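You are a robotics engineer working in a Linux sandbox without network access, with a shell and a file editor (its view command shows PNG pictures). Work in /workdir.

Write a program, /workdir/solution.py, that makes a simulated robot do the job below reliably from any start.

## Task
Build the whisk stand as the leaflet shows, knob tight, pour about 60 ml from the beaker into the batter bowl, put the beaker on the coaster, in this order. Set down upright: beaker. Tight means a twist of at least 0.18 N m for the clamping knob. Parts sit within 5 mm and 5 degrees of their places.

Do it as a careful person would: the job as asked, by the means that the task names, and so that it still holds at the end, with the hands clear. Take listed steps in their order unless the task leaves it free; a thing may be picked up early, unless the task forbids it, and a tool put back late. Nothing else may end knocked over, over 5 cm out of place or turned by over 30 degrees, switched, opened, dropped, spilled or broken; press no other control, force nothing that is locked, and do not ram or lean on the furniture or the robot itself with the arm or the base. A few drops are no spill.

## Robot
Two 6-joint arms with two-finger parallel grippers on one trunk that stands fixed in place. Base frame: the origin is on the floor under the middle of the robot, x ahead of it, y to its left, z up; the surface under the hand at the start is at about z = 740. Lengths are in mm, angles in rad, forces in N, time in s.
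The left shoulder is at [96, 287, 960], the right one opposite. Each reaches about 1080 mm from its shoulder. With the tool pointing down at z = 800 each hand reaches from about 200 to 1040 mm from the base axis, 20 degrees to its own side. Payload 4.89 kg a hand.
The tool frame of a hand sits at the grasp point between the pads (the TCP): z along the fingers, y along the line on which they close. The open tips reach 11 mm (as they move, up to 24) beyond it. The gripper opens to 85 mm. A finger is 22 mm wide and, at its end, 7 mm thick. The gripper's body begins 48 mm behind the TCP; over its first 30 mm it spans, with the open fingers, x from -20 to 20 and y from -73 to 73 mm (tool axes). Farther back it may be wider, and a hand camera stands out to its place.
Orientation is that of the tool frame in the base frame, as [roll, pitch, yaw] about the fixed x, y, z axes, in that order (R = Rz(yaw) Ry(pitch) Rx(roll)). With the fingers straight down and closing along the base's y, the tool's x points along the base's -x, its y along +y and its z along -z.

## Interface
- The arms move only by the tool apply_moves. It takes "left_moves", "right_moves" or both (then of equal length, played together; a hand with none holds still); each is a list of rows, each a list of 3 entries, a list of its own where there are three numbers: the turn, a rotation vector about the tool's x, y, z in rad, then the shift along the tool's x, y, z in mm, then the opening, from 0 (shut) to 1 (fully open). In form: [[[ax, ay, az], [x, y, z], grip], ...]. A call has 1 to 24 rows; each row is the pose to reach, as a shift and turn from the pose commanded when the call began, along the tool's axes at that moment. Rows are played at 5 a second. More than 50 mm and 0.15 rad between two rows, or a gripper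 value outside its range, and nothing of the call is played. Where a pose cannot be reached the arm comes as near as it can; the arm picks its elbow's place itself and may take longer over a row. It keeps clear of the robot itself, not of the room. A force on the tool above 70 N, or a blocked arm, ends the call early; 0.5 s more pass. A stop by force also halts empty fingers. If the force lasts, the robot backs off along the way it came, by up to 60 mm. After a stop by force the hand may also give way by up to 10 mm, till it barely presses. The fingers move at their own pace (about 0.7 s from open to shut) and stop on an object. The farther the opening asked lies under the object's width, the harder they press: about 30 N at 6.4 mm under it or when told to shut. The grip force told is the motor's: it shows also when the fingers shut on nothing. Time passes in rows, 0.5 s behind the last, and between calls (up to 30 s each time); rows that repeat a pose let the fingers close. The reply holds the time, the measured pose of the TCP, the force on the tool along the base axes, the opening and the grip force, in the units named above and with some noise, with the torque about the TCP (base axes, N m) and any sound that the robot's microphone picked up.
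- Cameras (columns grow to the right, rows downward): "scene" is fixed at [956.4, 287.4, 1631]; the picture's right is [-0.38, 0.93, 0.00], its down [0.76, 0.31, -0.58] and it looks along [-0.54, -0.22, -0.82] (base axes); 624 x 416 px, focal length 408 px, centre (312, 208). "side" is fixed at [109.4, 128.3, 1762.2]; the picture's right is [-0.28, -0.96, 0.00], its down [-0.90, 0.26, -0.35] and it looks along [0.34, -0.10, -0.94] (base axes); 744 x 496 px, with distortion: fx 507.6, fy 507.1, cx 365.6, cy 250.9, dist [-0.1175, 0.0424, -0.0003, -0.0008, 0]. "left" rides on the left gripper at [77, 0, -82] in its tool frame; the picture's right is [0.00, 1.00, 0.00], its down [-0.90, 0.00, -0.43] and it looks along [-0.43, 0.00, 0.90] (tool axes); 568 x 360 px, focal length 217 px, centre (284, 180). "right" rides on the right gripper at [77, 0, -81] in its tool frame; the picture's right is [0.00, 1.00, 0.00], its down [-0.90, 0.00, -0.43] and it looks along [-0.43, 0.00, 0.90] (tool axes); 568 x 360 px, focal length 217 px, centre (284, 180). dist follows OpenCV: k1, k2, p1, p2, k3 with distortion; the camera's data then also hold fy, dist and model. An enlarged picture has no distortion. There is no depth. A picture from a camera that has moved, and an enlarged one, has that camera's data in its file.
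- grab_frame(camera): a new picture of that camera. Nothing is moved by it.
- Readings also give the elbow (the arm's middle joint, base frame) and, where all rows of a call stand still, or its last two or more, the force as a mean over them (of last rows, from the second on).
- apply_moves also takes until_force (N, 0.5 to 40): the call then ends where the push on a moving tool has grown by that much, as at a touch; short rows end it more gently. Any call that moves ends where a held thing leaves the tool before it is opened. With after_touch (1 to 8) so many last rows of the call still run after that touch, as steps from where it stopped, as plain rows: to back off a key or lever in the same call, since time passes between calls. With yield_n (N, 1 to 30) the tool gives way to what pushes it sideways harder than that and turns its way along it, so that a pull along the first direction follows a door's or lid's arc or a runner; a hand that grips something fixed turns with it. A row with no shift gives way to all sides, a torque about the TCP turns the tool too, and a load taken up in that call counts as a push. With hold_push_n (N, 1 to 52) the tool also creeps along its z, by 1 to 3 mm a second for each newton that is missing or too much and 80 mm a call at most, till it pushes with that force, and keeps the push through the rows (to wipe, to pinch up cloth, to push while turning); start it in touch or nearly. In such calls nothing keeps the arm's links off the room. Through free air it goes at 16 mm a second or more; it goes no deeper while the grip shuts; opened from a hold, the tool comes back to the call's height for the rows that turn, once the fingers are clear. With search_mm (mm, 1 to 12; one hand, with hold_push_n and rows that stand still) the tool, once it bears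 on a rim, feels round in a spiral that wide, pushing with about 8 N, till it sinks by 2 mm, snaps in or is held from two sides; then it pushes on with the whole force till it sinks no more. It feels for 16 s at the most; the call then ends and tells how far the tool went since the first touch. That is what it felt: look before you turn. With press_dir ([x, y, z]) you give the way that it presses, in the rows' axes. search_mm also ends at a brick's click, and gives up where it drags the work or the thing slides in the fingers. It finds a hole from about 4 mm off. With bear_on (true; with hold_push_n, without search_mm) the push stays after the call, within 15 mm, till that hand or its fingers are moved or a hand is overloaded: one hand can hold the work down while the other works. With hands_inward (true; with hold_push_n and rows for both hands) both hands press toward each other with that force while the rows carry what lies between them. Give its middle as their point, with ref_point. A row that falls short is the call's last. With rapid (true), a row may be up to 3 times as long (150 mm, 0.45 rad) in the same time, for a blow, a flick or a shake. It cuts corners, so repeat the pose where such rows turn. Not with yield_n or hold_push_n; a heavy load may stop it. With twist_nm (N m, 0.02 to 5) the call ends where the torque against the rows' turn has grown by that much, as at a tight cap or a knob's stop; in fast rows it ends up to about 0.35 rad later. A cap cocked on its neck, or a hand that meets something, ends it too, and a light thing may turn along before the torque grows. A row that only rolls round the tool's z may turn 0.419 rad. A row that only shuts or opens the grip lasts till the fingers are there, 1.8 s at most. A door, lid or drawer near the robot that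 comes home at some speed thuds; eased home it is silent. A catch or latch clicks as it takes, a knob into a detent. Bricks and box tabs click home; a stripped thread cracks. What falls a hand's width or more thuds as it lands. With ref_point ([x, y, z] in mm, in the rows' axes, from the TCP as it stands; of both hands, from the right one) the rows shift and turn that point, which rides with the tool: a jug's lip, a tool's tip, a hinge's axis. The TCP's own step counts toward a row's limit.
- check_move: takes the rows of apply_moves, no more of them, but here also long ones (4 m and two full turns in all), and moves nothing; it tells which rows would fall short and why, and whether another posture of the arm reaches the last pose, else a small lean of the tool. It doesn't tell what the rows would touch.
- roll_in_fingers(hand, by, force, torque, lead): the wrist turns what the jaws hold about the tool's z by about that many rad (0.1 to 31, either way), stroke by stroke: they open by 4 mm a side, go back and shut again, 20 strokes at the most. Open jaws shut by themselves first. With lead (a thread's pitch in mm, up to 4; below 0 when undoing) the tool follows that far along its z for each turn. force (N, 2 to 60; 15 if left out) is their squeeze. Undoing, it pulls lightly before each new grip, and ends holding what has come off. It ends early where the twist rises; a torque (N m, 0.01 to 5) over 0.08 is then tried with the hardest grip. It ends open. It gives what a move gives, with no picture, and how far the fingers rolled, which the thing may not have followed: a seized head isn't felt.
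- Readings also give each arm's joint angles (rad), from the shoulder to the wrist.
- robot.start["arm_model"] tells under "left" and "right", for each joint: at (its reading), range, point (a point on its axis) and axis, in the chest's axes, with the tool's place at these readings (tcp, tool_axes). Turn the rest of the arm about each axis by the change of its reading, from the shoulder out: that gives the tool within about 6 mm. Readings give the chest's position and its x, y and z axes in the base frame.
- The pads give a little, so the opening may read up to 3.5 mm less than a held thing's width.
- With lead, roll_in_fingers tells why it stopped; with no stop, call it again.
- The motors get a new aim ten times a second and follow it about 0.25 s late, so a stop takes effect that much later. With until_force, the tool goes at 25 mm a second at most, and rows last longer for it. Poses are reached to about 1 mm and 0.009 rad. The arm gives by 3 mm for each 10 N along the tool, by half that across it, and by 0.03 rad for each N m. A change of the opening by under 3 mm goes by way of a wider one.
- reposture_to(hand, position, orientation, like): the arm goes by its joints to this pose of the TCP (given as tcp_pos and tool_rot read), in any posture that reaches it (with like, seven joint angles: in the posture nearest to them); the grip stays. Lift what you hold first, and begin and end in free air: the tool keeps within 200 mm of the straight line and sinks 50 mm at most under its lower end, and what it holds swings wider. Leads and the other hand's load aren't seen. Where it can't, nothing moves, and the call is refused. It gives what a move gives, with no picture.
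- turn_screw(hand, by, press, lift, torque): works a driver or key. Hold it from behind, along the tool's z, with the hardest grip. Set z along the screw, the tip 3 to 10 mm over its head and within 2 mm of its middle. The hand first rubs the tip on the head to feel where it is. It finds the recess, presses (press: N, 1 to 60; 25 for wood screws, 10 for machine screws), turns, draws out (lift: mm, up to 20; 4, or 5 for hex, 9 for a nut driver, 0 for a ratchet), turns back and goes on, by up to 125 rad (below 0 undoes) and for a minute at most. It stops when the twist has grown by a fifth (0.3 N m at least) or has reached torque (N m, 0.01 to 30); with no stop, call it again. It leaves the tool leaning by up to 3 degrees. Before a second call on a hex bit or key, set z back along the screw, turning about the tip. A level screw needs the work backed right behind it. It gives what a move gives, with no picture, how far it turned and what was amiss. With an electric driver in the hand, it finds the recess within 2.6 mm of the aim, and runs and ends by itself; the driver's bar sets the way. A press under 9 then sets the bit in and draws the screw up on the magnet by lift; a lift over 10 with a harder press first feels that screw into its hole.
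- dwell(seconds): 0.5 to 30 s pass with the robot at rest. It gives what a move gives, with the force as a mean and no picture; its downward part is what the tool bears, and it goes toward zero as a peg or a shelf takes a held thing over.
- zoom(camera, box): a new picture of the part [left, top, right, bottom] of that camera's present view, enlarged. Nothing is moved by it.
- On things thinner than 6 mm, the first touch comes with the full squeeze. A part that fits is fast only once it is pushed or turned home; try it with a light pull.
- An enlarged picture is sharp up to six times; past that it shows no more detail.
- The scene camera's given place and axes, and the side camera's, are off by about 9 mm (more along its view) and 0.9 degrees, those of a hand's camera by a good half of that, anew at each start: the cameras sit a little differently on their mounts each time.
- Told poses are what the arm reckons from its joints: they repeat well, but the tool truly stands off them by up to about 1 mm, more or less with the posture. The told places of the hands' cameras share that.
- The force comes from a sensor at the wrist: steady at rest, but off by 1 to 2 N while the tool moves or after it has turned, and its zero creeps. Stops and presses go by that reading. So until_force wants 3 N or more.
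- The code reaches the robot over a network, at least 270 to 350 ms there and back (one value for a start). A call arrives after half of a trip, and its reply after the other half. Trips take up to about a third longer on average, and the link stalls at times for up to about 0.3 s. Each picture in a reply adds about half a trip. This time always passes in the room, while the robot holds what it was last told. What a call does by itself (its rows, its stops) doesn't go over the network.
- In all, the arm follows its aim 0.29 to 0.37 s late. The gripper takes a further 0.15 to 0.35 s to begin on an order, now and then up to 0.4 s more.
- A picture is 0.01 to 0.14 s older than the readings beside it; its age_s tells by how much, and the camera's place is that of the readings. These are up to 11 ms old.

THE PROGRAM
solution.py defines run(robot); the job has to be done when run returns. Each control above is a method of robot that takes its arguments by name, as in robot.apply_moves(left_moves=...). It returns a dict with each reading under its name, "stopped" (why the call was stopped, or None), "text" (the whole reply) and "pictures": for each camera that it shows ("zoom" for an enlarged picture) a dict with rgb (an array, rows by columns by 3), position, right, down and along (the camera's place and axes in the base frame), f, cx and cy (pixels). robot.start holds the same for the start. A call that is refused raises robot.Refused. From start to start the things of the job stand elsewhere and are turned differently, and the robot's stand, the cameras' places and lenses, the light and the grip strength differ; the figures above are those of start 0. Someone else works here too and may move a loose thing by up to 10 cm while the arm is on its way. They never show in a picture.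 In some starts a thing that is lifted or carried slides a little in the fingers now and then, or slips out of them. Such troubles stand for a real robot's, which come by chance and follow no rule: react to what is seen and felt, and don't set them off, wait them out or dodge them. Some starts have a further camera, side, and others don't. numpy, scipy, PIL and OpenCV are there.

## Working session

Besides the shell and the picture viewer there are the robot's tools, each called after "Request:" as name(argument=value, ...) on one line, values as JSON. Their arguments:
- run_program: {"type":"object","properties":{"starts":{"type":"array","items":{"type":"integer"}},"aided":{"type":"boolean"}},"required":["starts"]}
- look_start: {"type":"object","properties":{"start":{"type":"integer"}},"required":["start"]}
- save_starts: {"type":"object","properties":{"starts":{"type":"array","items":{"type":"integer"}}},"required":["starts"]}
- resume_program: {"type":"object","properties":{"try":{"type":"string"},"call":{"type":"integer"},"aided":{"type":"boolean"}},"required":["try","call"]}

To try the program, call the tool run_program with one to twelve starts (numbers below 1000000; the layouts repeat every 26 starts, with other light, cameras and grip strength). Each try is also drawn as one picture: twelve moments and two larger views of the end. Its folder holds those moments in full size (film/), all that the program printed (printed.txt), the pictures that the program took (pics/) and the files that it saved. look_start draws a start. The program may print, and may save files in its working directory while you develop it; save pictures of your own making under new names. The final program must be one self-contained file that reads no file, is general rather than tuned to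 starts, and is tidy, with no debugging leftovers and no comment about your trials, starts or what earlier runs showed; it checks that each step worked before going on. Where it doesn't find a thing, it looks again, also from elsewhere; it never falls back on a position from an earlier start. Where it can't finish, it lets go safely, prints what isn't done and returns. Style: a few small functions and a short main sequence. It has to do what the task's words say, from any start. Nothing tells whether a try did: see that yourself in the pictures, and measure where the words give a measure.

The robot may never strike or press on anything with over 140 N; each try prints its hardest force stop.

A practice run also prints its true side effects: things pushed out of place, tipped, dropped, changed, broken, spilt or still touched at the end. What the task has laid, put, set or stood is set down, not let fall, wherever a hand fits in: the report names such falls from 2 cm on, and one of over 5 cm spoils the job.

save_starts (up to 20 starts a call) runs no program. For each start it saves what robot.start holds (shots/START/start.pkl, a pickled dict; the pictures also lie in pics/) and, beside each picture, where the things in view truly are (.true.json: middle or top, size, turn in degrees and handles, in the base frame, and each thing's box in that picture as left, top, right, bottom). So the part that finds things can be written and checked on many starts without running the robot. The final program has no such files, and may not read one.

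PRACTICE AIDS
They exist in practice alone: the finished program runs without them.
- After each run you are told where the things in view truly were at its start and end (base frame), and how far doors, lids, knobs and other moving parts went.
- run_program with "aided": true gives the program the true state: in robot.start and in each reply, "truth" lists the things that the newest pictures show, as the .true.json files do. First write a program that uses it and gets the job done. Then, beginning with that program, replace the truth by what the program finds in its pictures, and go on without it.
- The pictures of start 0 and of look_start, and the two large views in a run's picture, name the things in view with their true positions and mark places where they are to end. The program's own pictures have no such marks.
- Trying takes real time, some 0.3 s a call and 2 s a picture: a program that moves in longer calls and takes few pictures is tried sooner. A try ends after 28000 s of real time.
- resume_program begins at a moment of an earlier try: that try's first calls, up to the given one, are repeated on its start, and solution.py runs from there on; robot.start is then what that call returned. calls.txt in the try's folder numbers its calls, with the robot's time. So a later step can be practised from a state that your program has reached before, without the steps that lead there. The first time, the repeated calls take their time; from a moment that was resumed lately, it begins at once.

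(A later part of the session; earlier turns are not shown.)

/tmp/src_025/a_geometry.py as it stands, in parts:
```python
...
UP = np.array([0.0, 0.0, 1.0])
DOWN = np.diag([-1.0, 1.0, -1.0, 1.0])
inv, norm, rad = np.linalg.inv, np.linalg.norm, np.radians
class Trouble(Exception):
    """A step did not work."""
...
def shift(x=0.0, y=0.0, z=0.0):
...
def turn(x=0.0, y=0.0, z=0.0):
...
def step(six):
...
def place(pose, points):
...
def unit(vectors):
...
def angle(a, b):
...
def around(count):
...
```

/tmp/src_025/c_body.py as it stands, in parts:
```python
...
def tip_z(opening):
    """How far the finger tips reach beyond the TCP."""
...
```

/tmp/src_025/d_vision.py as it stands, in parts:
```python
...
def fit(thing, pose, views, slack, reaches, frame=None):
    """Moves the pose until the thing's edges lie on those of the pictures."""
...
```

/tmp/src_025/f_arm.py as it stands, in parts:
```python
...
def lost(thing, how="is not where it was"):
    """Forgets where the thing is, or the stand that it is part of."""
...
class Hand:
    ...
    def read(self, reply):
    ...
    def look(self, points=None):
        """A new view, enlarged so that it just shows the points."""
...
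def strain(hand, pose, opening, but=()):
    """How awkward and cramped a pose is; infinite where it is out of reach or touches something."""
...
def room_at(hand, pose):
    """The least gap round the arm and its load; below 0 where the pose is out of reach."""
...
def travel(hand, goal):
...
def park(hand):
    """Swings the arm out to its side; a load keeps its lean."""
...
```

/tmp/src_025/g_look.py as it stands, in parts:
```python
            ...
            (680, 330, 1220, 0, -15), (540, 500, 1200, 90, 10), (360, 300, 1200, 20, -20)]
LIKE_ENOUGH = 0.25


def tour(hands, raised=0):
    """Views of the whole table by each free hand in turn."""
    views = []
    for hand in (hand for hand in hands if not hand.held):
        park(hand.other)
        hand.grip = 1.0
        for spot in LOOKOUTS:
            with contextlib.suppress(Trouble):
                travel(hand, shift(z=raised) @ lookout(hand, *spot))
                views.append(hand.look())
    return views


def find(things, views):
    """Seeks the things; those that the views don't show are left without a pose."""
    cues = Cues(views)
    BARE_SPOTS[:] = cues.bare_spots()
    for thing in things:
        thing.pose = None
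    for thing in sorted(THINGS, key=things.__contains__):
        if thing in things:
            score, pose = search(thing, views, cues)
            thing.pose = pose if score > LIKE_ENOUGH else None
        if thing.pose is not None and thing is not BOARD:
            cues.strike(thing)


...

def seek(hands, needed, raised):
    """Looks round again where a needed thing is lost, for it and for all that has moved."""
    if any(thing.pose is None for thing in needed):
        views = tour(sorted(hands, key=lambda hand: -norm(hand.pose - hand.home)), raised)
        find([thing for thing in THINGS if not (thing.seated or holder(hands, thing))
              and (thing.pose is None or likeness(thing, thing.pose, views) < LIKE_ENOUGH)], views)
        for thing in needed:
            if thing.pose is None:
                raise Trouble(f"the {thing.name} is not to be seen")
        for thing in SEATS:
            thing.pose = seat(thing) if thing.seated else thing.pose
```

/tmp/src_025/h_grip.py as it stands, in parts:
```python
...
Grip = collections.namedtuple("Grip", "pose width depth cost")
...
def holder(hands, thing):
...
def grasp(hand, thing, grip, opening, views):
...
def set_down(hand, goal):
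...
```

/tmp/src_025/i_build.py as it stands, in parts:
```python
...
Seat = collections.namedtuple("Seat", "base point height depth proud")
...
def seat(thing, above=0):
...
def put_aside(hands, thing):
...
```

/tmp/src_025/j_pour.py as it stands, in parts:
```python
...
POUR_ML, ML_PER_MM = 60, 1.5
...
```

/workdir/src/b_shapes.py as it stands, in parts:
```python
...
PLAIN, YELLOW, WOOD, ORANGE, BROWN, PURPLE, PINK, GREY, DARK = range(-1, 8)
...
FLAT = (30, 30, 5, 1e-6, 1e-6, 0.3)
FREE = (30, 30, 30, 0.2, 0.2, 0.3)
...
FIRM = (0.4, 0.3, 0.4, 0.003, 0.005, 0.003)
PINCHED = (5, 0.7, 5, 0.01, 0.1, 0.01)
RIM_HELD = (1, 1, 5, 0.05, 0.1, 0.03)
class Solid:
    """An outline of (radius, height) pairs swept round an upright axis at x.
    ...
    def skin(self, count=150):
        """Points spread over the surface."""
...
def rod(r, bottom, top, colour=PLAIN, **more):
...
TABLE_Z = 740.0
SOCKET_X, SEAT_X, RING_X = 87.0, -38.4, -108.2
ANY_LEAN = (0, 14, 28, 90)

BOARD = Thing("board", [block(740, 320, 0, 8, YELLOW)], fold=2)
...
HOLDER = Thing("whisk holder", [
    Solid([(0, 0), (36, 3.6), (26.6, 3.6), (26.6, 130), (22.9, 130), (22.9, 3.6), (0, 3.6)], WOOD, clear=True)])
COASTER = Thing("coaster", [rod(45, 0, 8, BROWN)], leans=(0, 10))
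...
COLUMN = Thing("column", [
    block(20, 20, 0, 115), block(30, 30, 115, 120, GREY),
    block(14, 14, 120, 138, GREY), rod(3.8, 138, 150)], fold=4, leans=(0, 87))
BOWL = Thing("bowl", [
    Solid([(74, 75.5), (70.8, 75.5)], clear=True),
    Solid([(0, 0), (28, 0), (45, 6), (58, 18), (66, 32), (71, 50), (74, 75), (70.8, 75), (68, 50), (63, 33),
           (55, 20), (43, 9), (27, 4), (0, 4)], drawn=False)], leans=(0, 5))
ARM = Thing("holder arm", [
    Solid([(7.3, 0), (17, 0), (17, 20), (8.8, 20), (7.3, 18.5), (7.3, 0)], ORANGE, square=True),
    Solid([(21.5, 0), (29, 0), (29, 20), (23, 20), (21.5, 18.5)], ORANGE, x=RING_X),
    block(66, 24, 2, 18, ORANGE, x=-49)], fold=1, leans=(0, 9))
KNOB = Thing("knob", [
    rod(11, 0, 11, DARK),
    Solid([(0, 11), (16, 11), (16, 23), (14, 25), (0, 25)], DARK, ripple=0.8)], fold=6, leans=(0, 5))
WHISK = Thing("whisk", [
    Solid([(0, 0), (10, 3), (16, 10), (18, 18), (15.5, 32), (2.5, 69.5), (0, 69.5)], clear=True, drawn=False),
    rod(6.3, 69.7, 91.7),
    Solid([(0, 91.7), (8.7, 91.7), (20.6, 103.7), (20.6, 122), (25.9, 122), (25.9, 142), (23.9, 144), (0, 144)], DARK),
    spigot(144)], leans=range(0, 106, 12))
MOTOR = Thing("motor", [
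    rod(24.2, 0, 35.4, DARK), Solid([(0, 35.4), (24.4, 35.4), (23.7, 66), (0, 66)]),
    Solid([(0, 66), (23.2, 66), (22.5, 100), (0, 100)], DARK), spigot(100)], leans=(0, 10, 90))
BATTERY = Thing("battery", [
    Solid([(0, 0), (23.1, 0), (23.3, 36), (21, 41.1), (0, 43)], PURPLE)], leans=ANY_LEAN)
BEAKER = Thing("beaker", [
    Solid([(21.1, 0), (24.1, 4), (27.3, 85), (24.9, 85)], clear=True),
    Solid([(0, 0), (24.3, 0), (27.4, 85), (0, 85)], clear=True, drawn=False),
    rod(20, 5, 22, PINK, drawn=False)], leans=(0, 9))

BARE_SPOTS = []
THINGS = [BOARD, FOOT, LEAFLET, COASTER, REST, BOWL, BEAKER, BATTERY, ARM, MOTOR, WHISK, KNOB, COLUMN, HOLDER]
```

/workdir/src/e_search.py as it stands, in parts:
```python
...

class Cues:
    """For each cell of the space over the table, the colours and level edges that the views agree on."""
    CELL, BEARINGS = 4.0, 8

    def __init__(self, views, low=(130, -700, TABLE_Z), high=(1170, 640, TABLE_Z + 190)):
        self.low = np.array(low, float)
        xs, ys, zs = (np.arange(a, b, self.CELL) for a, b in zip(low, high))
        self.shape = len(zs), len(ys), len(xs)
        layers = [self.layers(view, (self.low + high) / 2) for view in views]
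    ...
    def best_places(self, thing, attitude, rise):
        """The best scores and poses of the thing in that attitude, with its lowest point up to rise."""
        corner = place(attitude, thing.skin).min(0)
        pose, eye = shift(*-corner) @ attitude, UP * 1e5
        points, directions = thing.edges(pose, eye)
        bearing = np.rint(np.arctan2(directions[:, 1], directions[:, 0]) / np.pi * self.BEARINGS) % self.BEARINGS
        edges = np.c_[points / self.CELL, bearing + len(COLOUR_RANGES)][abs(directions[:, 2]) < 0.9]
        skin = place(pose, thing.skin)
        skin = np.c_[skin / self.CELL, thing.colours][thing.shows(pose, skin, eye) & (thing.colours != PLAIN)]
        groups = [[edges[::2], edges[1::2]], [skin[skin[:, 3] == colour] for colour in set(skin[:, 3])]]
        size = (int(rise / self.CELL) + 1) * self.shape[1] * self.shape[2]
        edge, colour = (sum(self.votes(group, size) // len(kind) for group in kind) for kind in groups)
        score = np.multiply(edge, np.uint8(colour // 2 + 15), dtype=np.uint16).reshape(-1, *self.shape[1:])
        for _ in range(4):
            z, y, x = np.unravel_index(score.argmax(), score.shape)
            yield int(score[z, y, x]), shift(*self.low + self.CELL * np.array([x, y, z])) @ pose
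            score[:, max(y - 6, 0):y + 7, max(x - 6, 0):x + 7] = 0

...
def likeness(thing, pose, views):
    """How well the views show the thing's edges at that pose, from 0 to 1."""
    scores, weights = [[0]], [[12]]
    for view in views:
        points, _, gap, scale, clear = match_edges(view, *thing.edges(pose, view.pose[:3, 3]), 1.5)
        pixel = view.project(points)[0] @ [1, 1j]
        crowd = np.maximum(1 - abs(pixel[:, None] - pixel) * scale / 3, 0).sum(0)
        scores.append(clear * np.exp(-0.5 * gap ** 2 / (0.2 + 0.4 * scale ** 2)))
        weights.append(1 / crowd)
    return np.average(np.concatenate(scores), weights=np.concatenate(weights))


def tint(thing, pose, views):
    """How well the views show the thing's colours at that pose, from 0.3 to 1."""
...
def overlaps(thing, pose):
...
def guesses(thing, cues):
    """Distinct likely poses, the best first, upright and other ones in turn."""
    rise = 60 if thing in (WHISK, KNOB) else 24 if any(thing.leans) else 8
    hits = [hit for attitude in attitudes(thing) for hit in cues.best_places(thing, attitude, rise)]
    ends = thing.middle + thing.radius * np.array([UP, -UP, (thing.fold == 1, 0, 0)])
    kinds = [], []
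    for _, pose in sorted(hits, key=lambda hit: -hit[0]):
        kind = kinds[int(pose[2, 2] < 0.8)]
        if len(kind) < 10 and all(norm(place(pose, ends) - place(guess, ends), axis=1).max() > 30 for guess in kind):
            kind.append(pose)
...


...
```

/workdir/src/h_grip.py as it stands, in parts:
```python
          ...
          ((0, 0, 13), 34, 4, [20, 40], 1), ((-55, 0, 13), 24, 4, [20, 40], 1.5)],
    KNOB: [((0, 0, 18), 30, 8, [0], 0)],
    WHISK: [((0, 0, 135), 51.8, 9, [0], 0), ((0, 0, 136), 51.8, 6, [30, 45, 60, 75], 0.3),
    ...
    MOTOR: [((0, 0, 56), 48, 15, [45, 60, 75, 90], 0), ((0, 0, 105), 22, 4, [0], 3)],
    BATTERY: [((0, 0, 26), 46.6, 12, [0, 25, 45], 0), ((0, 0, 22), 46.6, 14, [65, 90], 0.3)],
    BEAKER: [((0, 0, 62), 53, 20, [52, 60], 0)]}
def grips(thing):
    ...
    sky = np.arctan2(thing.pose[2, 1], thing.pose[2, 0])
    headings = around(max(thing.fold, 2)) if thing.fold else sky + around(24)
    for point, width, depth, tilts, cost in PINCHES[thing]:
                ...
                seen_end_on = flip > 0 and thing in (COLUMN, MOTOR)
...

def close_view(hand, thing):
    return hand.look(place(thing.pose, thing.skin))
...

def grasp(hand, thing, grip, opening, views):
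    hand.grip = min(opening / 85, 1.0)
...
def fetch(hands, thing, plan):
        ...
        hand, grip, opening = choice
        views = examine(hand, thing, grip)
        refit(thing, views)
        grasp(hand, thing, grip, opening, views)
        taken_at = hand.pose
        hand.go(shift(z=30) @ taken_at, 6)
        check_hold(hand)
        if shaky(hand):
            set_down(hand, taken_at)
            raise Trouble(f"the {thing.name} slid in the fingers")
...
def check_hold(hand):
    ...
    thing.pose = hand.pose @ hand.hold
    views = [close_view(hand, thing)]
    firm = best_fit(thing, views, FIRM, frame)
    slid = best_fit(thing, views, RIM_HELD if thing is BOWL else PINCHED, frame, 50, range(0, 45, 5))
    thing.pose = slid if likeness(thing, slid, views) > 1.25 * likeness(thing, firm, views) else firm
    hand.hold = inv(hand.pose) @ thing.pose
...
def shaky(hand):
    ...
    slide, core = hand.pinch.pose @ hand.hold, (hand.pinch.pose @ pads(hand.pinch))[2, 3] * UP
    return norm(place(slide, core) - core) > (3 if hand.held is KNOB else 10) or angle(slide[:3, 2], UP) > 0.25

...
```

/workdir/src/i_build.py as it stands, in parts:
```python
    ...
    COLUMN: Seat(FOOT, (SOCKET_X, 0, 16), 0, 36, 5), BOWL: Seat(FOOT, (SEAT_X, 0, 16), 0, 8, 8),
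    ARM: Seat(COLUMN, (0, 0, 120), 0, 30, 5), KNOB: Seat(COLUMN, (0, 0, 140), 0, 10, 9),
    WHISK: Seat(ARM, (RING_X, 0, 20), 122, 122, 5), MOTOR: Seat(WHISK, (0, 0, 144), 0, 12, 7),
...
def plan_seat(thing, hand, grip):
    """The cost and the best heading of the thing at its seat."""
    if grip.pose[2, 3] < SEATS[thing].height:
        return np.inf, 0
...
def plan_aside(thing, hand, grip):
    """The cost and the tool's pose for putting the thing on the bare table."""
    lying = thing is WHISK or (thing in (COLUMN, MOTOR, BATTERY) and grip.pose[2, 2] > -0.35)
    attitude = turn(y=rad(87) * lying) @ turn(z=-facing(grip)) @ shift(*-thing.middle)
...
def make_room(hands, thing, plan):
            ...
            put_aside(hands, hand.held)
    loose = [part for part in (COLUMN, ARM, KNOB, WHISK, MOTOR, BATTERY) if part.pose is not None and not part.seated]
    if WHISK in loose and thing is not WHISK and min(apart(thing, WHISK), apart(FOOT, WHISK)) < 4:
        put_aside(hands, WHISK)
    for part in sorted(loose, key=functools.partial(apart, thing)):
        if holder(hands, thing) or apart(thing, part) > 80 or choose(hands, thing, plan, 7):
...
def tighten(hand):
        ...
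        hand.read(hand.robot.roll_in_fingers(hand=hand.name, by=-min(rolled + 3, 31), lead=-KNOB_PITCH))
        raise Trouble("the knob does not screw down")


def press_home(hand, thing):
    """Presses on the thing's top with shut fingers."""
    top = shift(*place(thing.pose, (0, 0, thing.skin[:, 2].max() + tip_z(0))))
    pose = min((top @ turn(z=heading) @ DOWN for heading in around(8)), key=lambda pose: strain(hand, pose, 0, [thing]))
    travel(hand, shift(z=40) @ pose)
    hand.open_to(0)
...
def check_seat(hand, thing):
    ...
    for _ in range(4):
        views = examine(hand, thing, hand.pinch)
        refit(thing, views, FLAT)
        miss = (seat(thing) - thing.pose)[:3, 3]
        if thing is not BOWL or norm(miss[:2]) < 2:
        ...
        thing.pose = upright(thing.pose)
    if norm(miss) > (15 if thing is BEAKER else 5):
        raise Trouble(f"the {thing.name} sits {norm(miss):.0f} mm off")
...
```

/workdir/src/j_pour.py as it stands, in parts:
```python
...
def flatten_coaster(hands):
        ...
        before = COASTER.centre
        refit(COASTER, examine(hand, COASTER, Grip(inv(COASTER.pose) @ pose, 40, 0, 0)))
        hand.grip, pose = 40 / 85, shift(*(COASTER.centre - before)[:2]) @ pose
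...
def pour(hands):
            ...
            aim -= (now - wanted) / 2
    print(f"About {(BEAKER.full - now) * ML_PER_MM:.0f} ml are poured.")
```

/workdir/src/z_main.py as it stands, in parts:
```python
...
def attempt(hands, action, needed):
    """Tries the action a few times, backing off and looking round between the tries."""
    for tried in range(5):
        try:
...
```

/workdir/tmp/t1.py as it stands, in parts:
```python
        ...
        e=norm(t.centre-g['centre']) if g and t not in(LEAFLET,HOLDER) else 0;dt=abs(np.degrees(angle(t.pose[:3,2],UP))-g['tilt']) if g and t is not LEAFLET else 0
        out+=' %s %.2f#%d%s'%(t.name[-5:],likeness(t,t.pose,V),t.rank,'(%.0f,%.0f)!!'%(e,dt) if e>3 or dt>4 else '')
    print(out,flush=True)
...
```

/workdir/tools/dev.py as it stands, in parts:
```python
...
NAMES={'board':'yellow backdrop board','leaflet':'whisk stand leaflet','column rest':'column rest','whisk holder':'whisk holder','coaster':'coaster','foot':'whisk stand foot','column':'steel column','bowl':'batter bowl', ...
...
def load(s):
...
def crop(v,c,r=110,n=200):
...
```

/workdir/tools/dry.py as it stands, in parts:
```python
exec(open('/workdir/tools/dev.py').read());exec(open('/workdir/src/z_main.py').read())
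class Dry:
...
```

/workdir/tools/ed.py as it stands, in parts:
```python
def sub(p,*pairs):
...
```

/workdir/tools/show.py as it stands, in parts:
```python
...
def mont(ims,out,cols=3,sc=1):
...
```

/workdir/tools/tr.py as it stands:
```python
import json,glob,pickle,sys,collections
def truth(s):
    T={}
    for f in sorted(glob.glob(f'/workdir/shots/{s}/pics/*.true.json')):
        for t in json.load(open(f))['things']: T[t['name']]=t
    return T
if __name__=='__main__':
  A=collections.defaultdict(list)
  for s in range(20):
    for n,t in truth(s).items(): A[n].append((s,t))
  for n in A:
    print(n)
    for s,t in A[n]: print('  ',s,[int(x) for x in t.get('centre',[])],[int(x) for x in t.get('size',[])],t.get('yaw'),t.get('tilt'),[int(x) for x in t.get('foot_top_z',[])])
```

View /workdir/tmp/a.png

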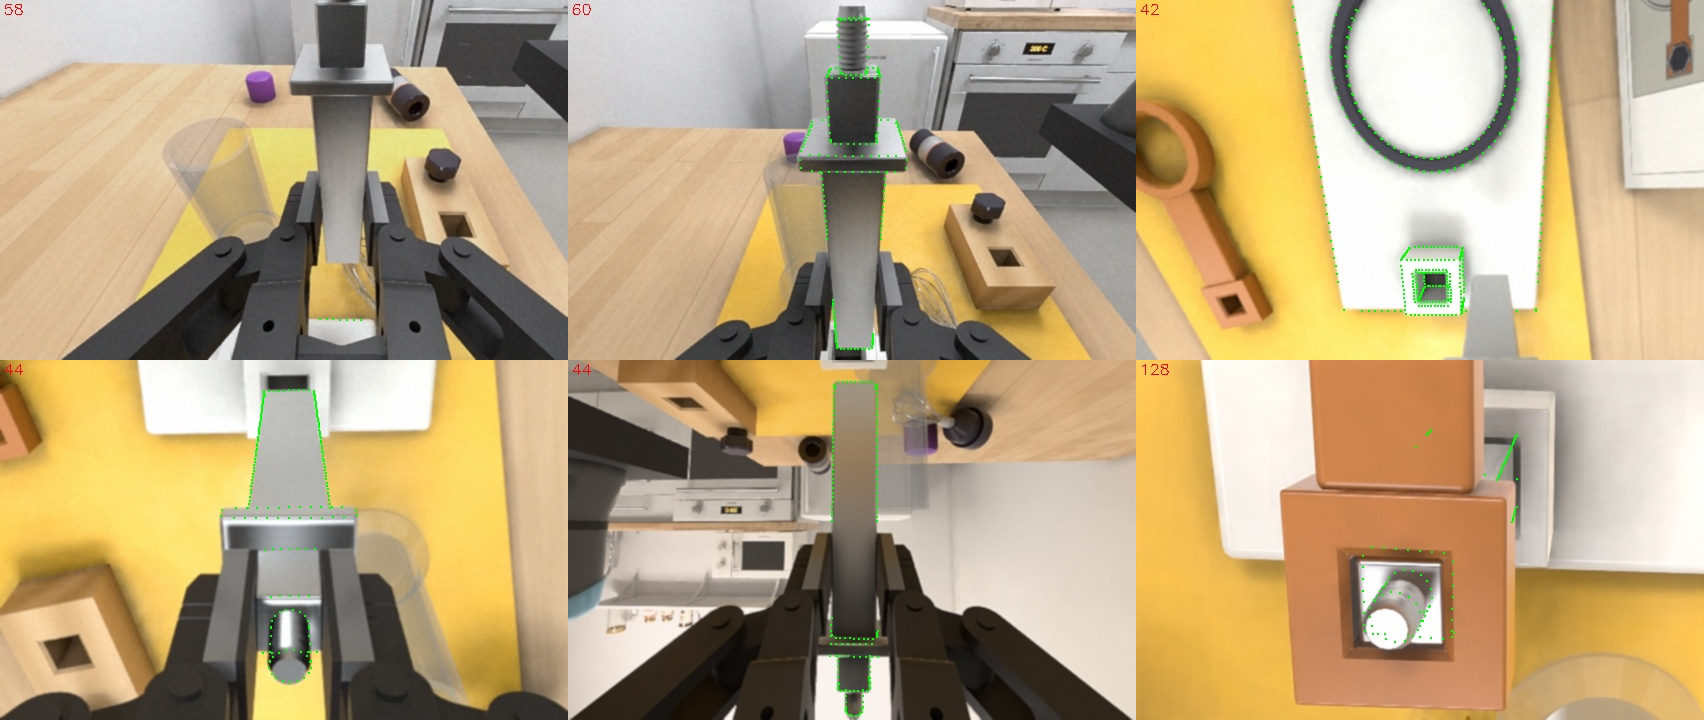

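```bash
cd /workdir && python3 - <<'E'
exec(open('tools/ed.py').read())
sub('src/b_shapes.py',
'''    rod(11, 0, 11, DARK),
''','''    Solid([(4.2, 0), (11, 0), (11, 11), (0, 11), (0, 9), (4.2, 9)], DARK),
''',
'Solid([(0, 0), (23.1, 0), (23.3, 36), (21, 41.1), (0, 43)], PURPLE)], leans=ANY_LEAN)',
'Solid([(0, 12), (11.3, 12), (11.3, 0), (23.1, 0), (23.3, 36), (21, 41.1), (0, 43)], PURPLE)], leans=(0, 14, 28, 90))',
'ANY_LEAN = (0, 14, 28, 90)\n','')
sub('src/e_search.py','scores, weights = [[0]], [[12]]','scores, weights = [[LIKE_ENOUGH]], [[12]]',
'''class Cues:''','''LIKE_ENOUGH = 0.25


class Cues:''',
'''    """How well the views show the thing's edges at that pose, from 0 to 1."""''','''    """How well the views show the thing's edges at that pose, from 0 to 1; edges that coincide count once."""''',
'rise = 60 if thing in (WHISK, KNOB) else 24 if any(thing.leans) else 8','rise = 60 if thing in PARTS else 24 if any(thing.leans) else 8')
sub('src/b_shapes.py','BARE_SPOTS = []\n','PARTS = [COLUMN, ARM, KNOB, WHISK, MOTOR, BATTERY]\n','WHISK, KNOB, COLUMN, HOLDER]\n','WHISK, KNOB, COLUMN, HOLDER]\nBARE_SPOTS = []\n')
sub('src/g_look.py','LIKE_ENOUGH = 0.25\n','',
'''def seek(hands, needed, raised):
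    """Looks round again where a needed thing is lost, for it and for all that has moved."""
    if any(thing.pose is None for thing in needed):
        views = tour(sorted(hands, key=lambda hand: -norm(hand.pose - hand.home)), raised)
        find([thing for thing in THINGS if not (thing.seated or holder(hands, thing))
              and (thing.pose is None or likeness(thing, thing.pose, views) < LIKE_ENOUGH)], views)
        for thing in needed:
            if thing.pose is None:
                raise Trouble(f"the {thing.name} is not to be seen")
        for thing in SEATS:
            thing.pose = seat(thing) if thing.seated else thing.pose
''','''def seek(hands, needed, raised):
    """Looks round again where a needed thing is lost, for it and for all that has moved."""
    missing = [thing for thing in needed if thing.pose is None]
    if missing:
        views = tour(sorted(hands, key=lambda hand: -norm(hand.pose - hand.home)), raised)
        find([thing for thing in THINGS if not (thing.seated or holder(hands, thing))
              and (thing.pose is None or likeness(thing, thing.pose, views) < LIKE_ENOUGH)], views)
    for thing in missing:
        if thing.pose is None:
            raise Trouble(f"the {thing.name} is not to be seen")
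        if thing in (KNOB, BATTERY):
            tell_way_up(hands, thing)
    for thing in SEATS if FOOT in missing else ():
        thing.pose = seat(thing) if thing.seated else thing.pose


def close_view(hand, thing):
    return hand.look(place(thing.pose, thing.skin))


def examine(hand, thing, pose):
    """Close views of the thing from both sides of a pose of the tool."""
    park(hand.other)
    hand.grip, views = 1.0, []
    for side in (-80, 80):
        spots = (shift(*side * unit(pose[:3, 1] * [1, 1, 0]) + z * UP) @ pose @ shift(z=-40) for z in range(60, 300, 40))
        travel(hand, next((spot for spot in spots if room_at(hand, spot) > 26), shift(z=50) @ pose))
        views.append(close_view(hand, thing))
    return views


def overhead(hands, thing, height):
    """The hand and the pose that stand most easily that high over the thing's middle."""
    ways = itertools.product(hands, [shift(*thing.centre + height * UP) @ turn(z=heading) @ DOWN for heading in around(8)])
    return min(ways, key=lambda way: strain(*way, 0, [thing]))


def nudged(thing, slack, frame, count):
    """Poses a little off the thing's own."""
    nudges = np.random.default_rng(1).normal(size=(count, 6)) * np.minimum(slack, (5, 5, 5, *[5 / thing.radius] * 3))
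    return [frame @ step(nudge) @ inv(frame) @ thing.pose for nudge in nudges]


def best_fit(thing, views, slack, frame, starts=()):
    """The fit that begins at the thing's pose, unless one from the other starts is clearly better."""
    score = functools.partial(likeness, thing, views=views)
    rough = sorted((fit(thing, start, views, slack, (7, 4, 2.5), frame) for start in starts), key=score)
    poses = [fit(thing, start, views, slack, (3, 2, 1.2, 0.8), frame) for start in [thing.pose] + rough[-4:]]
    return max(poses, key=lambda pose: score(pose) + 0.04 * (pose is poses[0]))


def refit(thing, views, slack=None, starts=()):
    """Corrects the thing's pose, if the last view shows it about there."""
    slack, frame = slack or thing.slack, shift(*thing.centre)
    pose = best_fit(thing, views, slack, frame, starts or nudged(thing, slack, frame, 12))
    if likeness(thing, pose, views[-1:]) < LIKE_ENOUGH:
        raise lost(thing)
    thing.pose = pose


def tell_way_up(hands, thing):
    """Sees from close by how a thing lies that is too small to tell from afar."""
    hand, pose = overhead(hands, thing, 60)
    turns = itertools.product(around(12), rad([0, 60, 90, 180]), rad([0, 30]))
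    starts = [shift(*thing.centre) @ turn(z=heading) @ turn(x=lean) @ turn(z=spin) @ shift(*-thing.middle)
              for heading, lean, spin in turns]
    refit(thing, examine(hand, thing, pose), FREE, starts)
''')
s=open('src/h_grip.py').read()
a=s.index('def close_view');b=s.index('def grasp(');s=s[:a]+s[b:];open('src/h_grip.py','w').write(s)
sub('src/h_grip.py',
'KNOB: [((0, 0, 18), 30, 8, [0], 0)],','KNOB: [((0, 0, 18), 30, 8, [0], 0), ((0, 0, 18), 30, 6, [25, 40, 55], 0.3), ((0, 0, 11), 30, 5, [125, 140], 3)],',
'((0, 0, 22), 46.6, 14, [65, 90], 0.3)],','((0, 0, 22), 46.6, 14, [65, 90], 0.3),\n              ((0, 0, 20), 46.6, 12, [125, 140], 3)],',
'headings = around(max(thing.fold, 2)) if thing.fold else sky + around(24)','headings = around(max(thing.fold, 2)) if thing in (COLUMN, ARM) else sky + around(24)',
'views = examine(hand, thing, grip)','views = examine(hand, thing, thing.pose @ grip.pose)',
'''        taken_at = hand.pose
''','''        taken_at, middle = hand.pose, thing.centre
''','set_down(hand, taken_at)','set_down(hand, shift(*(middle - thing.centre)[:2]) @ taken_at)',
'''    views = [close_view(hand, thing)]
    firm = best_fit(thing, views, FIRM, frame)
    slid = best_fit(thing, views, RIM_HELD if thing is BOWL else PINCHED, frame, 50, range(0, 45, 5))
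''','''    slack, sunk = RIM_HELD if thing is BOWL else PINCHED, [shift(z=-drop) @ thing.pose for drop in range(0, 45, 5)]
    views = [hand.look(np.vstack([place(pose, thing.skin) for pose in sunk[:5]]))]
    firm = best_fit(thing, views, FIRM, frame)
    slid = best_fit(thing, views, slack, frame, sunk + nudged(thing, slack, frame, 50))
''',
'''    return norm(place(slide, core) - core) > (3 if hand.held is KNOB else 10) or angle(slide[:3, 2], UP) > 0.25''',
'''    farthest, steepest = (3, 0.08) if hand.held is KNOB else (10, 0.25)
    return norm(place(slide, core) - core) > farthest or angle(slide[:3, 2], UP) > steepest''')
sub('src/i_build.py',
'KNOB: Seat(COLUMN, (0, 0, 140), 0, 10, 9)','KNOB: Seat(ARM, (0, 0, 10), -10, 10, 9)',
'if grip.pose[2, 3] < SEATS[thing].height:','if grip.pose[2, 3] < SEATS[thing].height or grip.pose[2, 2] > (-0.99 if thing is KNOB else 0.3):',
'(thing in (COLUMN, MOTOR, BATTERY) and grip.pose[2, 2] > -0.35)','(thing in PARTS and grip.pose[2, 2] > -0.35)',
'for part in (COLUMN, ARM, KNOB, WHISK, MOTOR, BATTERY) if','for part in PARTS if',
'for part in sorted(loose, key=functools.partial(apart, thing)):','for part in [thing] * (thing in loose) + sorted(loose, key=functools.partial(apart, thing)):',
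'''    top = shift(*place(thing.pose, (0, 0, thing.skin[:, 2].max() + tip_z(0))))
    pose = min((top @ turn(z=heading) @ DOWN for heading in around(8)), key=lambda pose: strain(hand, pose, 0, [thing]))
''','''    pose = overhead([hand], thing, thing.middle[2] + tip_z(0))[1]
''',
'''        views = examine(hand, thing, hand.pinch)
        refit(thing, views, FLAT)
''','''        views = examine(hand, thing, thing.pose @ hand.pinch.pose)
        refit(thing, views, FREE if thing is ARM else FLAT)
''',
'''    if norm(miss) > (15 if thing is BEAKER else 5):''','''    if abs(miss[2]) > 5 or norm(miss[:2]) > {BOWL: 4.5, BEAKER: 15}.get(thing, 8):''',
'''        raise Trouble("the knob does not screw down")
''','''        raise Trouble("the knob does not screw down")
    ARM.pose = seat(ARM)
''')
sub('src/j_pour.py','examine(hand, COASTER, Grip(inv(COASTER.pose) @ pose, 40, 0, 0))','examine(hand, COASTER, pose)',
'''    print(f"About {(BEAKER.full - now) * ML_PER_MM:.0f} ml are poured.")
''','''    print(f"About {(BEAKER.full - now) * ML_PER_MM:.0f} ml are poured.")
    if now > wanted + 8:
        raise Trouble("too little has come out")
''')
sub('src/z_main.py','for tried in range(5):','for tried in range(8):',
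'''        with contextlib.suppress(Trouble):
            if hand.held:
                put_aside(hands, hand.held)
            park(hand)
''','''        with contextlib.suppress(Trouble):
            if hand.held:
                put_aside(hands, hand.held)
        with contextlib.suppress(Trouble):
            if hand.held:
                set_down(hand, shift(z=TABLE_Z - hand.pose[2, 3]) @ hand.pose)
            park(hand)
''')
sub('tmp/t1.py',"' %s %.2f#%d%s'%(t.name[-5:],likeness(t,t.pose,V),t.rank,","' %s %.2f%s'%(t.name[-5:],likeness(t,t.pose,V),")
E
grep -n "^def fit" -A12 src/d_vision.py
(python3 tmp/t1.py 0 1 2 3 4 6 7 9 > tmp/o1.txt 2>&1 & python3 tmp/t1.py 10 11 12 13 16 17 18 19 > tmp/o2.txt 2>&1; wait; cat tmp/o1.txt tmp/o2.txt | sed 's/\[.*\]//')
```

```text
105:def fit(thing, pose, views, slack, reaches, frame=None):
106-    """Moves the pose until the thing's edges lie on those of the pictures."""
107-    frame = shift(*place(pose, thing.middle)) if frame is None else frame
108-    local, so_far = inv(frame) @ pose, np.zeros(6)
109-    for reach in reaches:
110-        lines, *rest = map(np.concatenate, zip(*(edge_rows(thing, frame @ local, view, reach) for view in views)))
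111-        change = solve(in_frame(lines, frame), *rest, np.array(slack), so_far)
112-        frame, so_far = frame @ step(change), so_far + change
113-    return frame @ local
114-
115-
116-def calibrate(hands, things, views, reaches):
117-    """Fits the cameras' mounts together with the poses of things that lie flat."""
0  44.9
 board 0.68 foot 0.66 aflet 0.83 aster 0.81  rest 0.70 bowl 0.82 eaker 0.61(3,0)!! ttery 0.68 r arm 0.67 motor 0.75 whisk 0.51 knob 0.65 olumn 0.59 older 0.38
1  42.0
 board 0.69 foot 0.71 aflet 0.83 aster 0.84  rest 0.65 bowl 0.78 eaker 0.52 ttery 0.67 r arm 0.59 motor 0.73 whisk 0.49 knob 0.60 olumn 0.55 older 0.32
2  45.4
 board 0.72 foot 0.71 aflet 0.79 aster 0.81  rest 0.67 bowl 0.79 eaker 0.55 ttery 0.70 r arm 0.63 motor 0.77 whisk 0.54 knob 0.56 olumn 0.59 older 0.36
3  45.9
 board 0.71 foot 0.70 aflet 0.78 aster 0.79  rest 0.64 bowl 0.74 eaker 0.51 ttery 0.67 r arm 0.61 motor 0.59 whisk 0.48 knob 0.64 olumn 0.48 older 0.32
4  41.2
 board 0.67 foot 0.70 aflet 0.82 aster 0.84  rest 0.71 bowl 0.75 eaker 0.56 ttery 0.65 r arm 0.65 motor 0.73 whisk 0.57 knob 0.65 olumn 0.57 older 0.36
6  40.3
 board 0.76 foot 0.70 aflet 0.81 aster 0.82  rest 0.69 bowl 0.78 eaker 0.56 ttery 0.69 r arm 0.65 motor 0.74 whisk 0.63 knob 0.64 olumn 0.64 older 0.36
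7  38.3
 board 0.73 foot 0.69 aflet 0.80 aster 0.75  rest 0.62 bowl 0.73 eaker 0.53(3,1)!! ttery 0.57 r arm 0.58 motor 0.63 whisk 0.46(4,3)!! knob 0.63 olumn 0.50 older 0.29
9  40.9
 board 0.77 foot 0.71 aflet 0.83 aster 0.78  rest 0.70 bowl 0.73 eaker 0.57 ttery 0.64 r arm 0.62 motor 0.71 whisk 0.51 knob 0.64 olumn 0.58 older 0.35
10  48.3
 board 0.69 foot 0.64 aflet 0.74 aster 0.75  rest 0.67 bowl 0.74 eaker 0.55 ttery 0.63 r arm 0.63 motor 0.69 whisk 0.52 knob 0.61 olumn 0.58 older 0.36
11  43.0
 board 0.73 foot 0.71 aflet 0.79 aster 0.81  rest 0.71 bowl 0.76 eaker 0.54 ttery 0.68 r arm 0.64 motor 0.70 whisk 0.48 knob 0.62 olumn 0.56 older 0.34
12  42.2
 board 0.72 foot 0.70 aflet 0.89 aster 0.83  rest 0.72 bowl 0.83 eaker 0.56 ttery 0.72 r arm 0.66 motor 0.76 whisk 0.56(3,0)!! knob 0.68 olumn 0.62 older 0.35
13  49.2
 board 0.69 foot 0.70 aflet 0.83 aster 0.86  rest 0.70 bowl 0.80 eaker 0.58 ttery 0.70 r arm 0.47(6,1)!! motor 0.76 whisk 0.60 knob 0.64 olumn 0.46(12,1)!! older 0.41
16  49.7
 board 0.74 foot 0.69 aflet 0.85 aster 0.81  rest 0.68 bowl 0.71 eaker 0.52 ttery 0.67 r arm 0.62 motor 0.68 whisk 0.57 knob 0.61 olumn 0.27(847,76)!! older 0.33
17  45.8
 board 0.69 foot 0.69 aflet 0.77 aster 0.75  rest 0.69 bowl 0.68 eaker 0.48 ttery 0.59 r arm 0.58 motor 0.70 whisk 0.47 knob 0.59 olumn 0.54 older 0.30
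18  35.3
 board 0.74 foot 0.71 aflet 0.81 aster 0.84  rest 0.73 bowl 0.81 eaker 0.57 ttery 0.65 r arm 0.68 motor 0.80 whisk 0.54 knob 0.68 olumn 0.58 older 0.34
19  36.7
 board 0.78 foot 0.72 aflet 0.88 aster 0.82  rest 0.69 bowl 0.81 eaker 0.56 ttery 0.64 r arm 0.63 motor 0.72 whisk 0.50 knob 0.65 olumn 0.58 older 0.33
```

```bash
cd /workdir && cat > tmp/t4.py <<'E'
# rank of the first guess that ends on the truth
exec(open('/workdir/tools/dev.py').read())
cv2.setNumThreads(1)
for s in sys.argv[1:]:
    V,H=load(s);T=truth(s);old={t:t.pose for t in THINGS};out=s+':'
    def search(t,views,cues):
        global out
        if t not in PARTS+[BEAKER,HOLDER,BOWL]: return 1,old[t]
        c=T[NAMES[t.name]]['centre'] if t is not HOLDER else place(old[t],t.middle);R=[]
        for k,g in enumerate(guesses(t,cues)):
            p=fit(t,g,views,t.slack,(7,5,3,2));e=norm(place(p,t.middle)-c);R.append((0 if overlaps(t,p) else likeness(t,p,views)*tint(t,p,views),k,e,p))
            if e<5 and t not in(COLUMN,WHISK,HOLDER): break
        good=[r for r in R if r[2]<5];bad=[r for r in R if r[2]>=25]
        out+=f' {t.name[-4:]}'+(f'#{good[0][1]}' if good else ' NONE')+(f'({max(good+[(0,)])[0]:.2f}/{max(bad)[0]:.2f})' if bad else '')
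        return max(R,key=lambda r:r[0])[::3]
    find(THINGS,V);print(out,flush=True)
E
cat > tmp/both.sh <<'E'
python3 $1 0 1 2 3 4 6 7 9 > tmp/o1.txt 2>&1 & python3 $1 10 11 12 13 16 17 18 19 > tmp/o2.txt 2>&1; wait; cat tmp/o1.txt tmp/o2.txt
E
time bash tmp/both.sh tmp/t4.py
```

```text
0: bowl#0 aker#0 tery#0  arm#0 otor#0 hisk#1(0.50/0.23) knob#0 lumn#0(0.51/0.23) lder#0(0.38/0.15)
1: bowl#0 aker#0 tery#0  arm#0 otor#0 hisk#5(0.46/0.24) knob#0 lumn#0(0.53/0.24) lder#0(0.32/0.10)
2: bowl#0 aker#0 tery#0  arm#0 otor#0 hisk#5(0.54/0.20) knob#0 lumn#0(0.55/0.25) lder#0(0.36/0.10)
3: bowl#0 aker#0 tery#0  arm#0 otor#0 hisk#0(0.48/0.22) knob#0 lumn#0(0.48/0.23) lder#0(0.32/0.10)
4: bowl#0 aker#0 tery#0  arm#0 otor#0 hisk#1(0.58/0.28) knob#0 lumn#0(0.57/0.22) lder#0(0.36/0.16)
6: bowl#0 aker#0 tery#0  arm#0 otor#3(0.75/0.22) hisk#0(0.49/0.22) knob#0 lumn#3(0.61/0.21) lder#0(0.36/0.10)
7: bowl#0 aker#0 tery#0  arm#0 otor#3(0.63/0.12) hisk#1(0.47/0.20) knob#0 lumn#0(0.48/0.23) lder#0(0.29/0.13)
9: bowl#0 aker#0 tery#0  arm#0 otor#3(0.71/0.16) hisk#11(0.49/0.24) knob#0 lumn#3(0.59/0.22) lder#0(0.36/0.11)
10: bowl#0 aker#0 tery#0  arm#0 otor#0 hisk#1(0.53/0.25) knob#0 lumn#0(0.58/0.25) lder#0(0.36/0.12)
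11: bowl#0 aker#0 tery#0  arm#0 otor#0 hisk#1(0.47/0.23) knob#0 lumn#0(0.54/0.25) lder#0(0.34/0.10)
12: bowl#0 aker#0 tery#0  arm#0 otor#0 hisk#11(0.56/0.31) knob#0 lumn#0(0.62/0.28) lder#0(0.36/0.13)
13: bowl#0 aker#0 tery#0  arm NONE(0.00/0.26) otor#0 hisk#1(0.50/0.17) knob#0 lumn#1(0.63/0.23) lder#0(0.41/0.10)
16: bowl#0 aker#0 tery#0  arm#0 otor#1(0.63/0.22) hisk#0(0.44/0.22) knob#0 lumn NONE(0.00/0.21) lder#0(0.33/0.12)
17: bowl#0 aker#0 tery#0  arm#0 otor#0 hisk#1(0.47/0.25) knob#0 lumn#0(0.54/0.26) lder#0(0.30/0.10)
18: bowl#0 aker#0 tery#0  arm#0 otor#0 hisk#9(0.51/0.25) knob#0 lumn#0(0.64/0.25) lder#0(0.37/0.11)
19: bowl#0 aker#0 tery#0  arm#0 otor#3(0.68/0.13) hisk#1(0.51/0.27) knob#0 lumn#1(0.58/0.22) lder#0(0.33/0.10)
real	4m33.119s
user	8m44.594s
sys	0m3.805s
```

```bash
cd /workdir && python3 - <<'E'
exec(open('tools/ed.py').read())
sub('src/e_search.py','''.reshape(-1, *self.shape[1:])
        for _ in range(4):''','''.reshape(-1, *self.shape[1:])
        score -= score // 48 * np.arange(len(score), dtype=np.uint16)[:, None, None]
        for _ in range(4):''',
'"""The best scores and poses of the thing in that attitude, with its lowest point up to rise."""','"""The best scores and poses of the thing in that attitude, up to rise over the table; low ones are favoured."""')
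sub('src/g_look.py','''            score, pose = search(thing, views, cues)
            thing.pose = pose if score > LIKE_ENOUGH else None
''','''            score, pose = search(thing, views, cues)
            if score > (0.22 if thing is HOLDER else 0.32):
                thing.pose = pose
                thing.pose = best_fit(thing, views, thing.slack, shift(*thing.centre), 12 * (thing in PARTS))
''','''def nudged(thing, slack, frame, count):
    """Poses a little off the thing's own."""
    nudges = np.random.default_rng(1).normal(size=(count, 6)) * np.minimum(slack, (5, 5, 5, *[5 / thing.radius] * 3))
    return [frame @ step(nudge) @ inv(frame) @ thing.pose for nudge in nudges]


def best_fit(thing, views, slack, frame, starts=()):
    """The fit that begins at the thing's pose, unless one from the other starts is clearly better."""
''','''def best_fit(thing, views, slack, frame, tries=0, starts=()):
    """The fit that begins at the thing's pose, unless a try a little off it or another start is clearly better."""
    nudges = np.random.default_rng(1).normal(size=(tries, 6)) * np.minimum(slack, (5, 5, 5, *[5 / thing.radius] * 3))
    starts = [*starts, *(frame @ step(nudge) @ inv(frame) @ thing.pose for nudge in nudges)]
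''','''    slack, frame = slack or thing.slack, shift(*thing.centre)
    pose = best_fit(thing, views, slack, frame, starts or nudged(thing, slack, frame, 12))
''','''    pose = best_fit(thing, views, slack or thing.slack, shift(*thing.centre), 12, starts)
''')
sub('src/h_grip.py','frame, sunk + nudged(thing, slack, frame, 50))','frame, 50, sunk)')
sub('tmp/t4.py','    find(THINGS,V)','    best_fit=lambda t,*a:t.pose\n    find(THINGS,V)')
E
time bash tmp/both.sh tmp/t4.py
```

```text
0: bowl#0 aker#0 tery#0  arm#0 otor#0 hisk#1(0.50/0.21) knob#0 lumn#0(0.51/0.28) lder#0(0.38/0.15)
1: bowl#0 aker#0 tery#0  arm#0 otor#0 hisk#7(0.46/0.24) knob#0 lumn#0(0.53/0.24) lder#0(0.32/0.10)
2: bowl#0 aker#0 tery#0  arm#0 otor#0 hisk#19(0.54/0.20) knob#0 lumn#0(0.55/0.23) lder#0(0.36/0.09)
3: bowl#0 aker#0 tery#0  arm#0 otor#0 hisk#0(0.48/0.22) knob#0 lumn#0(0.48/0.23) lder#0(0.32/0.10)
4: bowl#0 aker#0 tery#0  arm#0 otor#0 hisk#1(0.58/0.28) knob#0 lumn#0(0.57/0.24) lder#0(0.36/0.16)
6: bowl#0 aker#0 tery#0  arm#0 otor#3(0.75/0.22) hisk#0(0.49/0.22) knob#0 lumn#1(0.61/0.22) lder#0(0.36/0.10)
7: bowl#0 aker#0 tery#0  arm#0 otor#3(0.63/0.12) hisk#1(0.47/0.20) knob#0 lumn#2(0.48/0.23) lder#0(0.29/0.13)
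9: bowl#0 aker#0 tery#0  arm#0 otor#3(0.71/0.16) hisk#13(0.49/0.24) knob#0 lumn#3(0.59/0.33) lder#0(0.36/0.11)
10: bowl#0 aker#0 tery#0  arm#0 otor#0 hisk#1(0.53/0.25) knob#0 lumn#0(0.58/0.24) lder#0(0.36/0.12)
11: bowl#0 aker#0 tery#0  arm#0 otor#0 hisk#1(0.47/0.23) knob#0 lumn#0(0.54/0.25) lder#0(0.34/0.10)
12: bowl#0 aker#0 tery#0  arm#0 otor#0 hisk#11(0.56/0.31) knob#0 lumn#0(0.62/0.28) lder#0(0.36/0.13)
13: bowl#0 aker#0 tery#0  arm NONE(0.00/0.26) otor#0 hisk#1(0.50/0.18) knob#0 lumn#1(0.63/0.24) lder#0(0.41/0.10)
16: bowl#0 aker#0 tery#0  arm#0 otor#1(0.63/0.22) hisk#0(0.44/0.22) knob#0 lumn NONE(0.00/0.27) lder#0(0.33/0.11)
17: bowl#0 aker#0 tery#0  arm#0 otor#0 hisk#1(0.47/0.23) knob#0 lumn#0(0.54/0.26) lder#0(0.30/0.10)
18: bowl#0 aker#0 tery#0  arm#0 otor#0 hisk#11(0.51/0.25) knob#0 lumn#0(0.64/0.31) lder#0(0.37/0.11)
19: bowl#0 aker#0 tery#0  arm#0 otor#3(0.68/0.15) hisk#1(0.51/0.27) knob#0 lumn#1(0.58/0.22) lder#0(0.33/0.10)
real	5m9.064s
user	9m55.204s
sys	0m4.436s
```

```bash
cd /workdir && cat > tmp/t5.py <<'E'
exec(open('/workdir/tools/dev.py').read())
cv2.setNumThreads(1)
s,name=sys.argv[1:3]
V,H=load(s);T=truth(s);old={t:t.pose for t in THINGS}
def search(t,views,cues):
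    if t.name!=name: return 1,old[t]
    g=T[NAMES[t.name]];print(s,name,g['centre'],g['tilt'])
    for k,g in enumerate(guesses(t,cues)):
        p=fit(t,g,views,t.slack,(7,5,3,2));print(k,place(g,t.middle).round(),g[:3,2],'->',place(p,t.middle).round(),p[:3,2],overlaps(t,p),f'{likeness(t,p,views):.2f} {tint(t,p,views):.2f}')
    mont([crop(v,T[NAMES[t.name]]['centre'],120,280) for v in V],f'/workdir/tmp/{sys.argv[3]}.png',6)
    sys.exit()
best_fit=lambda t,*a:t.pose
find(THINGS,V)
E
python3 tmp/t5.py 16 column a > tmp/o1.txt & python3 tmp/t5.py 2 whisk b > tmp/o2.txt; wait; cat tmp/o1.txt tmp/o2.txt
```

```text
16 column [520.0, -281.0, 815.0] 2
0 [861. 519. 823.] [0. 0. 1.] -> [860. 513. 831.] [ 0. -0.  1.] False 0.17 0.91
1 [623. 135. 782.] [-0.13 -0.99  0.05] -> [625. 128. 777.] [-0.04 -1.    0.04] False 0.17 0.99
2 [924. 514. 819.] [0. 0. 1.] -> [921. 515. 826.] [0.01 0.01 1.  ] False 0.19 1.00
3 [759. 580. 754.] [-0.79 -0.61  0.05] -> [763. 580. 748.] [-0.8  -0.6   0.01] False 0.20 0.77
4 [1087.  284.  835.] [0. 0. 1.] -> [1096.  283.  830.] [0.19 0.   0.98] False 0.18 1.00
5 [501. 143. 782.] [ 0.13 -0.99  0.05] -> [500. 154. 765.] [-0.   -1.    0.05] True 0.19 1.00
6 [900. 458. 827.] [0. 0. 1.] -> [896. 454. 830.] [ 0.   -0.02  1.  ] False 0.13 1.00
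7 [623. 115. 782.] [-0.13  0.99  0.05] -> [625. 116. 787.] [-0.15  0.99  0.  ] False 0.15 0.96
8 [941. 443. 815.] [0. 0. 1.] -> [940. 444. 814.] [-0.   -0.02  1.  ] False 0.14 1.00
9 [743. 583. 766.] [-0.5  -0.86  0.05] -> [744. 584. 763.] [-0.45 -0.89  0.07] False 0.24 0.87
10 [869. 547. 815.] [0. 0. 1.] -> [871. 551. 818.] [-0.06 -0.05  1.  ] False 0.14 1.00
11 [623. 167. 782.] [-0.13 -0.99  0.05] -> [624. 162. 782.] [-0.1  -0.99  0.12] False 0.17 0.98
12 [633. 167. 815.] [0. 0. 1.] -> [631. 168. 810.] [0.02 0.04 1.  ] False 0.12 0.58
13 [501. 127. 782.] [0.13 0.99 0.05] -> [501. 126. 778.] [0.07 0.99 0.11] False 0.16 1.00
14 [902. 616. 815.] [0. 0. 1.] -> [906. 615. 814.] [-0.06 -0.08  0.99] False 0.21 1.00
15 [659. 550. 758.] [-0.96 -0.26  0.05] -> [662. 549. 760.] [-0.98 -0.19  0.01] False 0.23 0.83
16 [874. 436. 819.] [0. 0. 1.] -> [872. 434. 820.] [-0.    0.04  1.  ] False 0.14 1.00
17 [676. 552. 762.] [0.96 0.26 0.05] -> [671. 551. 763.] [0.98 0.09 0.17] False 0.27 1.00
18 [554. 108. 819.] [0. 0. 1.] -> [555. 107. 818.] [-0.   -0.04  1.  ] False 0.09 0.95
19 [615. 147. 782.] [-0.5  -0.86  0.05] -> [616. 145. 780.] [-0.46 -0.89  0.07] False 0.13 1.00
2 whisk [303.0, -171.0, 815.0] 95
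0 [231. 286. 810.] [ 0.12 -0.57  0.81] -> [237. 289. 814.] [ 0.08 -0.61  0.79] False 0.10 0.90
1 [ 259. -129.  804.] [ 0.99  0.06 -0.1 ] -> [ 259. -125.  811.] [ 0.97 -0.07 -0.25] False 0.21 0.96
2 [222. 214. 810.] [0.24 0.54 0.81] -> [221. 218. 801.] [0.21 0.51 0.84] False 0.08 0.99
3 [ 342. -103.  788.] [-0.86 -0.4   0.31] -> [ 343. -101.  794.] [-0.82 -0.49  0.29] False 0.20 0.95
4 [236. 245. 806.] [ 0.   -0.59  0.81] -> [233. 244. 803.] [ 0.06 -0.54  0.84] False 0.08 0.98
5 [ 343. -115.  788.] [-0.95 -0.06  0.31] -> [ 344. -113.  795.] [-0.99 -0.13  0.09] False 0.18 0.86
6 [236. 189. 806.] [ 0.   -0.59  0.81] -> [234. 189. 806.] [ 0.07 -0.56  0.83] False 0.06 0.96
7 [ 264. -119.  784.] [ 0.95 -0.06  0.31] -> [ 265. -120.  783.] [ 0.95 -0.05  0.31] False 0.15 0.95
8 [236. 321. 806.] [ 0.   -0.59  0.81] -> [233. 321. 802.] [ 0.04 -0.62  0.79] False 0.09 0.80
9 [ 348. -126.  808.] [-0.99 -0.06 -0.1 ] -> [ 349. -126.  812.] [-0.96 -0.12 -0.26] False 0.21 0.95
10 [240. 205. 814.] [0.   0.59 0.81] -> [238. 196. 814.] [0.06 0.66 0.75] False 0.09 0.91
11 [ 263. -136.  784.] [0.93 0.18 0.31] -> [ 261. -137.  788.] [0.94 0.21 0.25] False 0.20 0.96
12 [210. 247. 822.] [0.58 0.06 0.81] -> [207. 248. 831.] [0.65 0.12 0.75] False 0.10 1.00
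13 [ 343. -137.  780.] [-0.95  0.06  0.31] -> [ 343. -138.  779.] [-0.97  0.02  0.24] True 0.22 0.92
14 [222. 254. 810.] [0.24 0.54 0.81] -> [221. 255. 801.] [0.23 0.48 0.85] False 0.10 0.96
15 [216. 210. 797.] [0.   0.74 0.67] -> [216. 209. 792.] [-0.06  0.73  0.68] False 0.08 1.00
16 [222. 312. 806.] [ 0.24 -0.54  0.81] -> [227. 316. 804.] [ 0.13 -0.59  0.79] False 0.09 0.88
17 [ 262. -116.  808.] [ 0.98 -0.19 -0.1 ] -> [ 263. -113.  811.] [ 0.97 -0.2  -0.17] False 0.22 0.93
18 [236. 161. 810.] [0.   0.59 0.81] -> [240. 163. 811.] [0.05 0.58 0.81] False 0.08 0.95
19 [ 299. -171.  816.] [ 0.12  0.99 -0.1 ] -> [ 303. -172.  816.] [ 0.01  1.   -0.09] False 0.55 0.99
```

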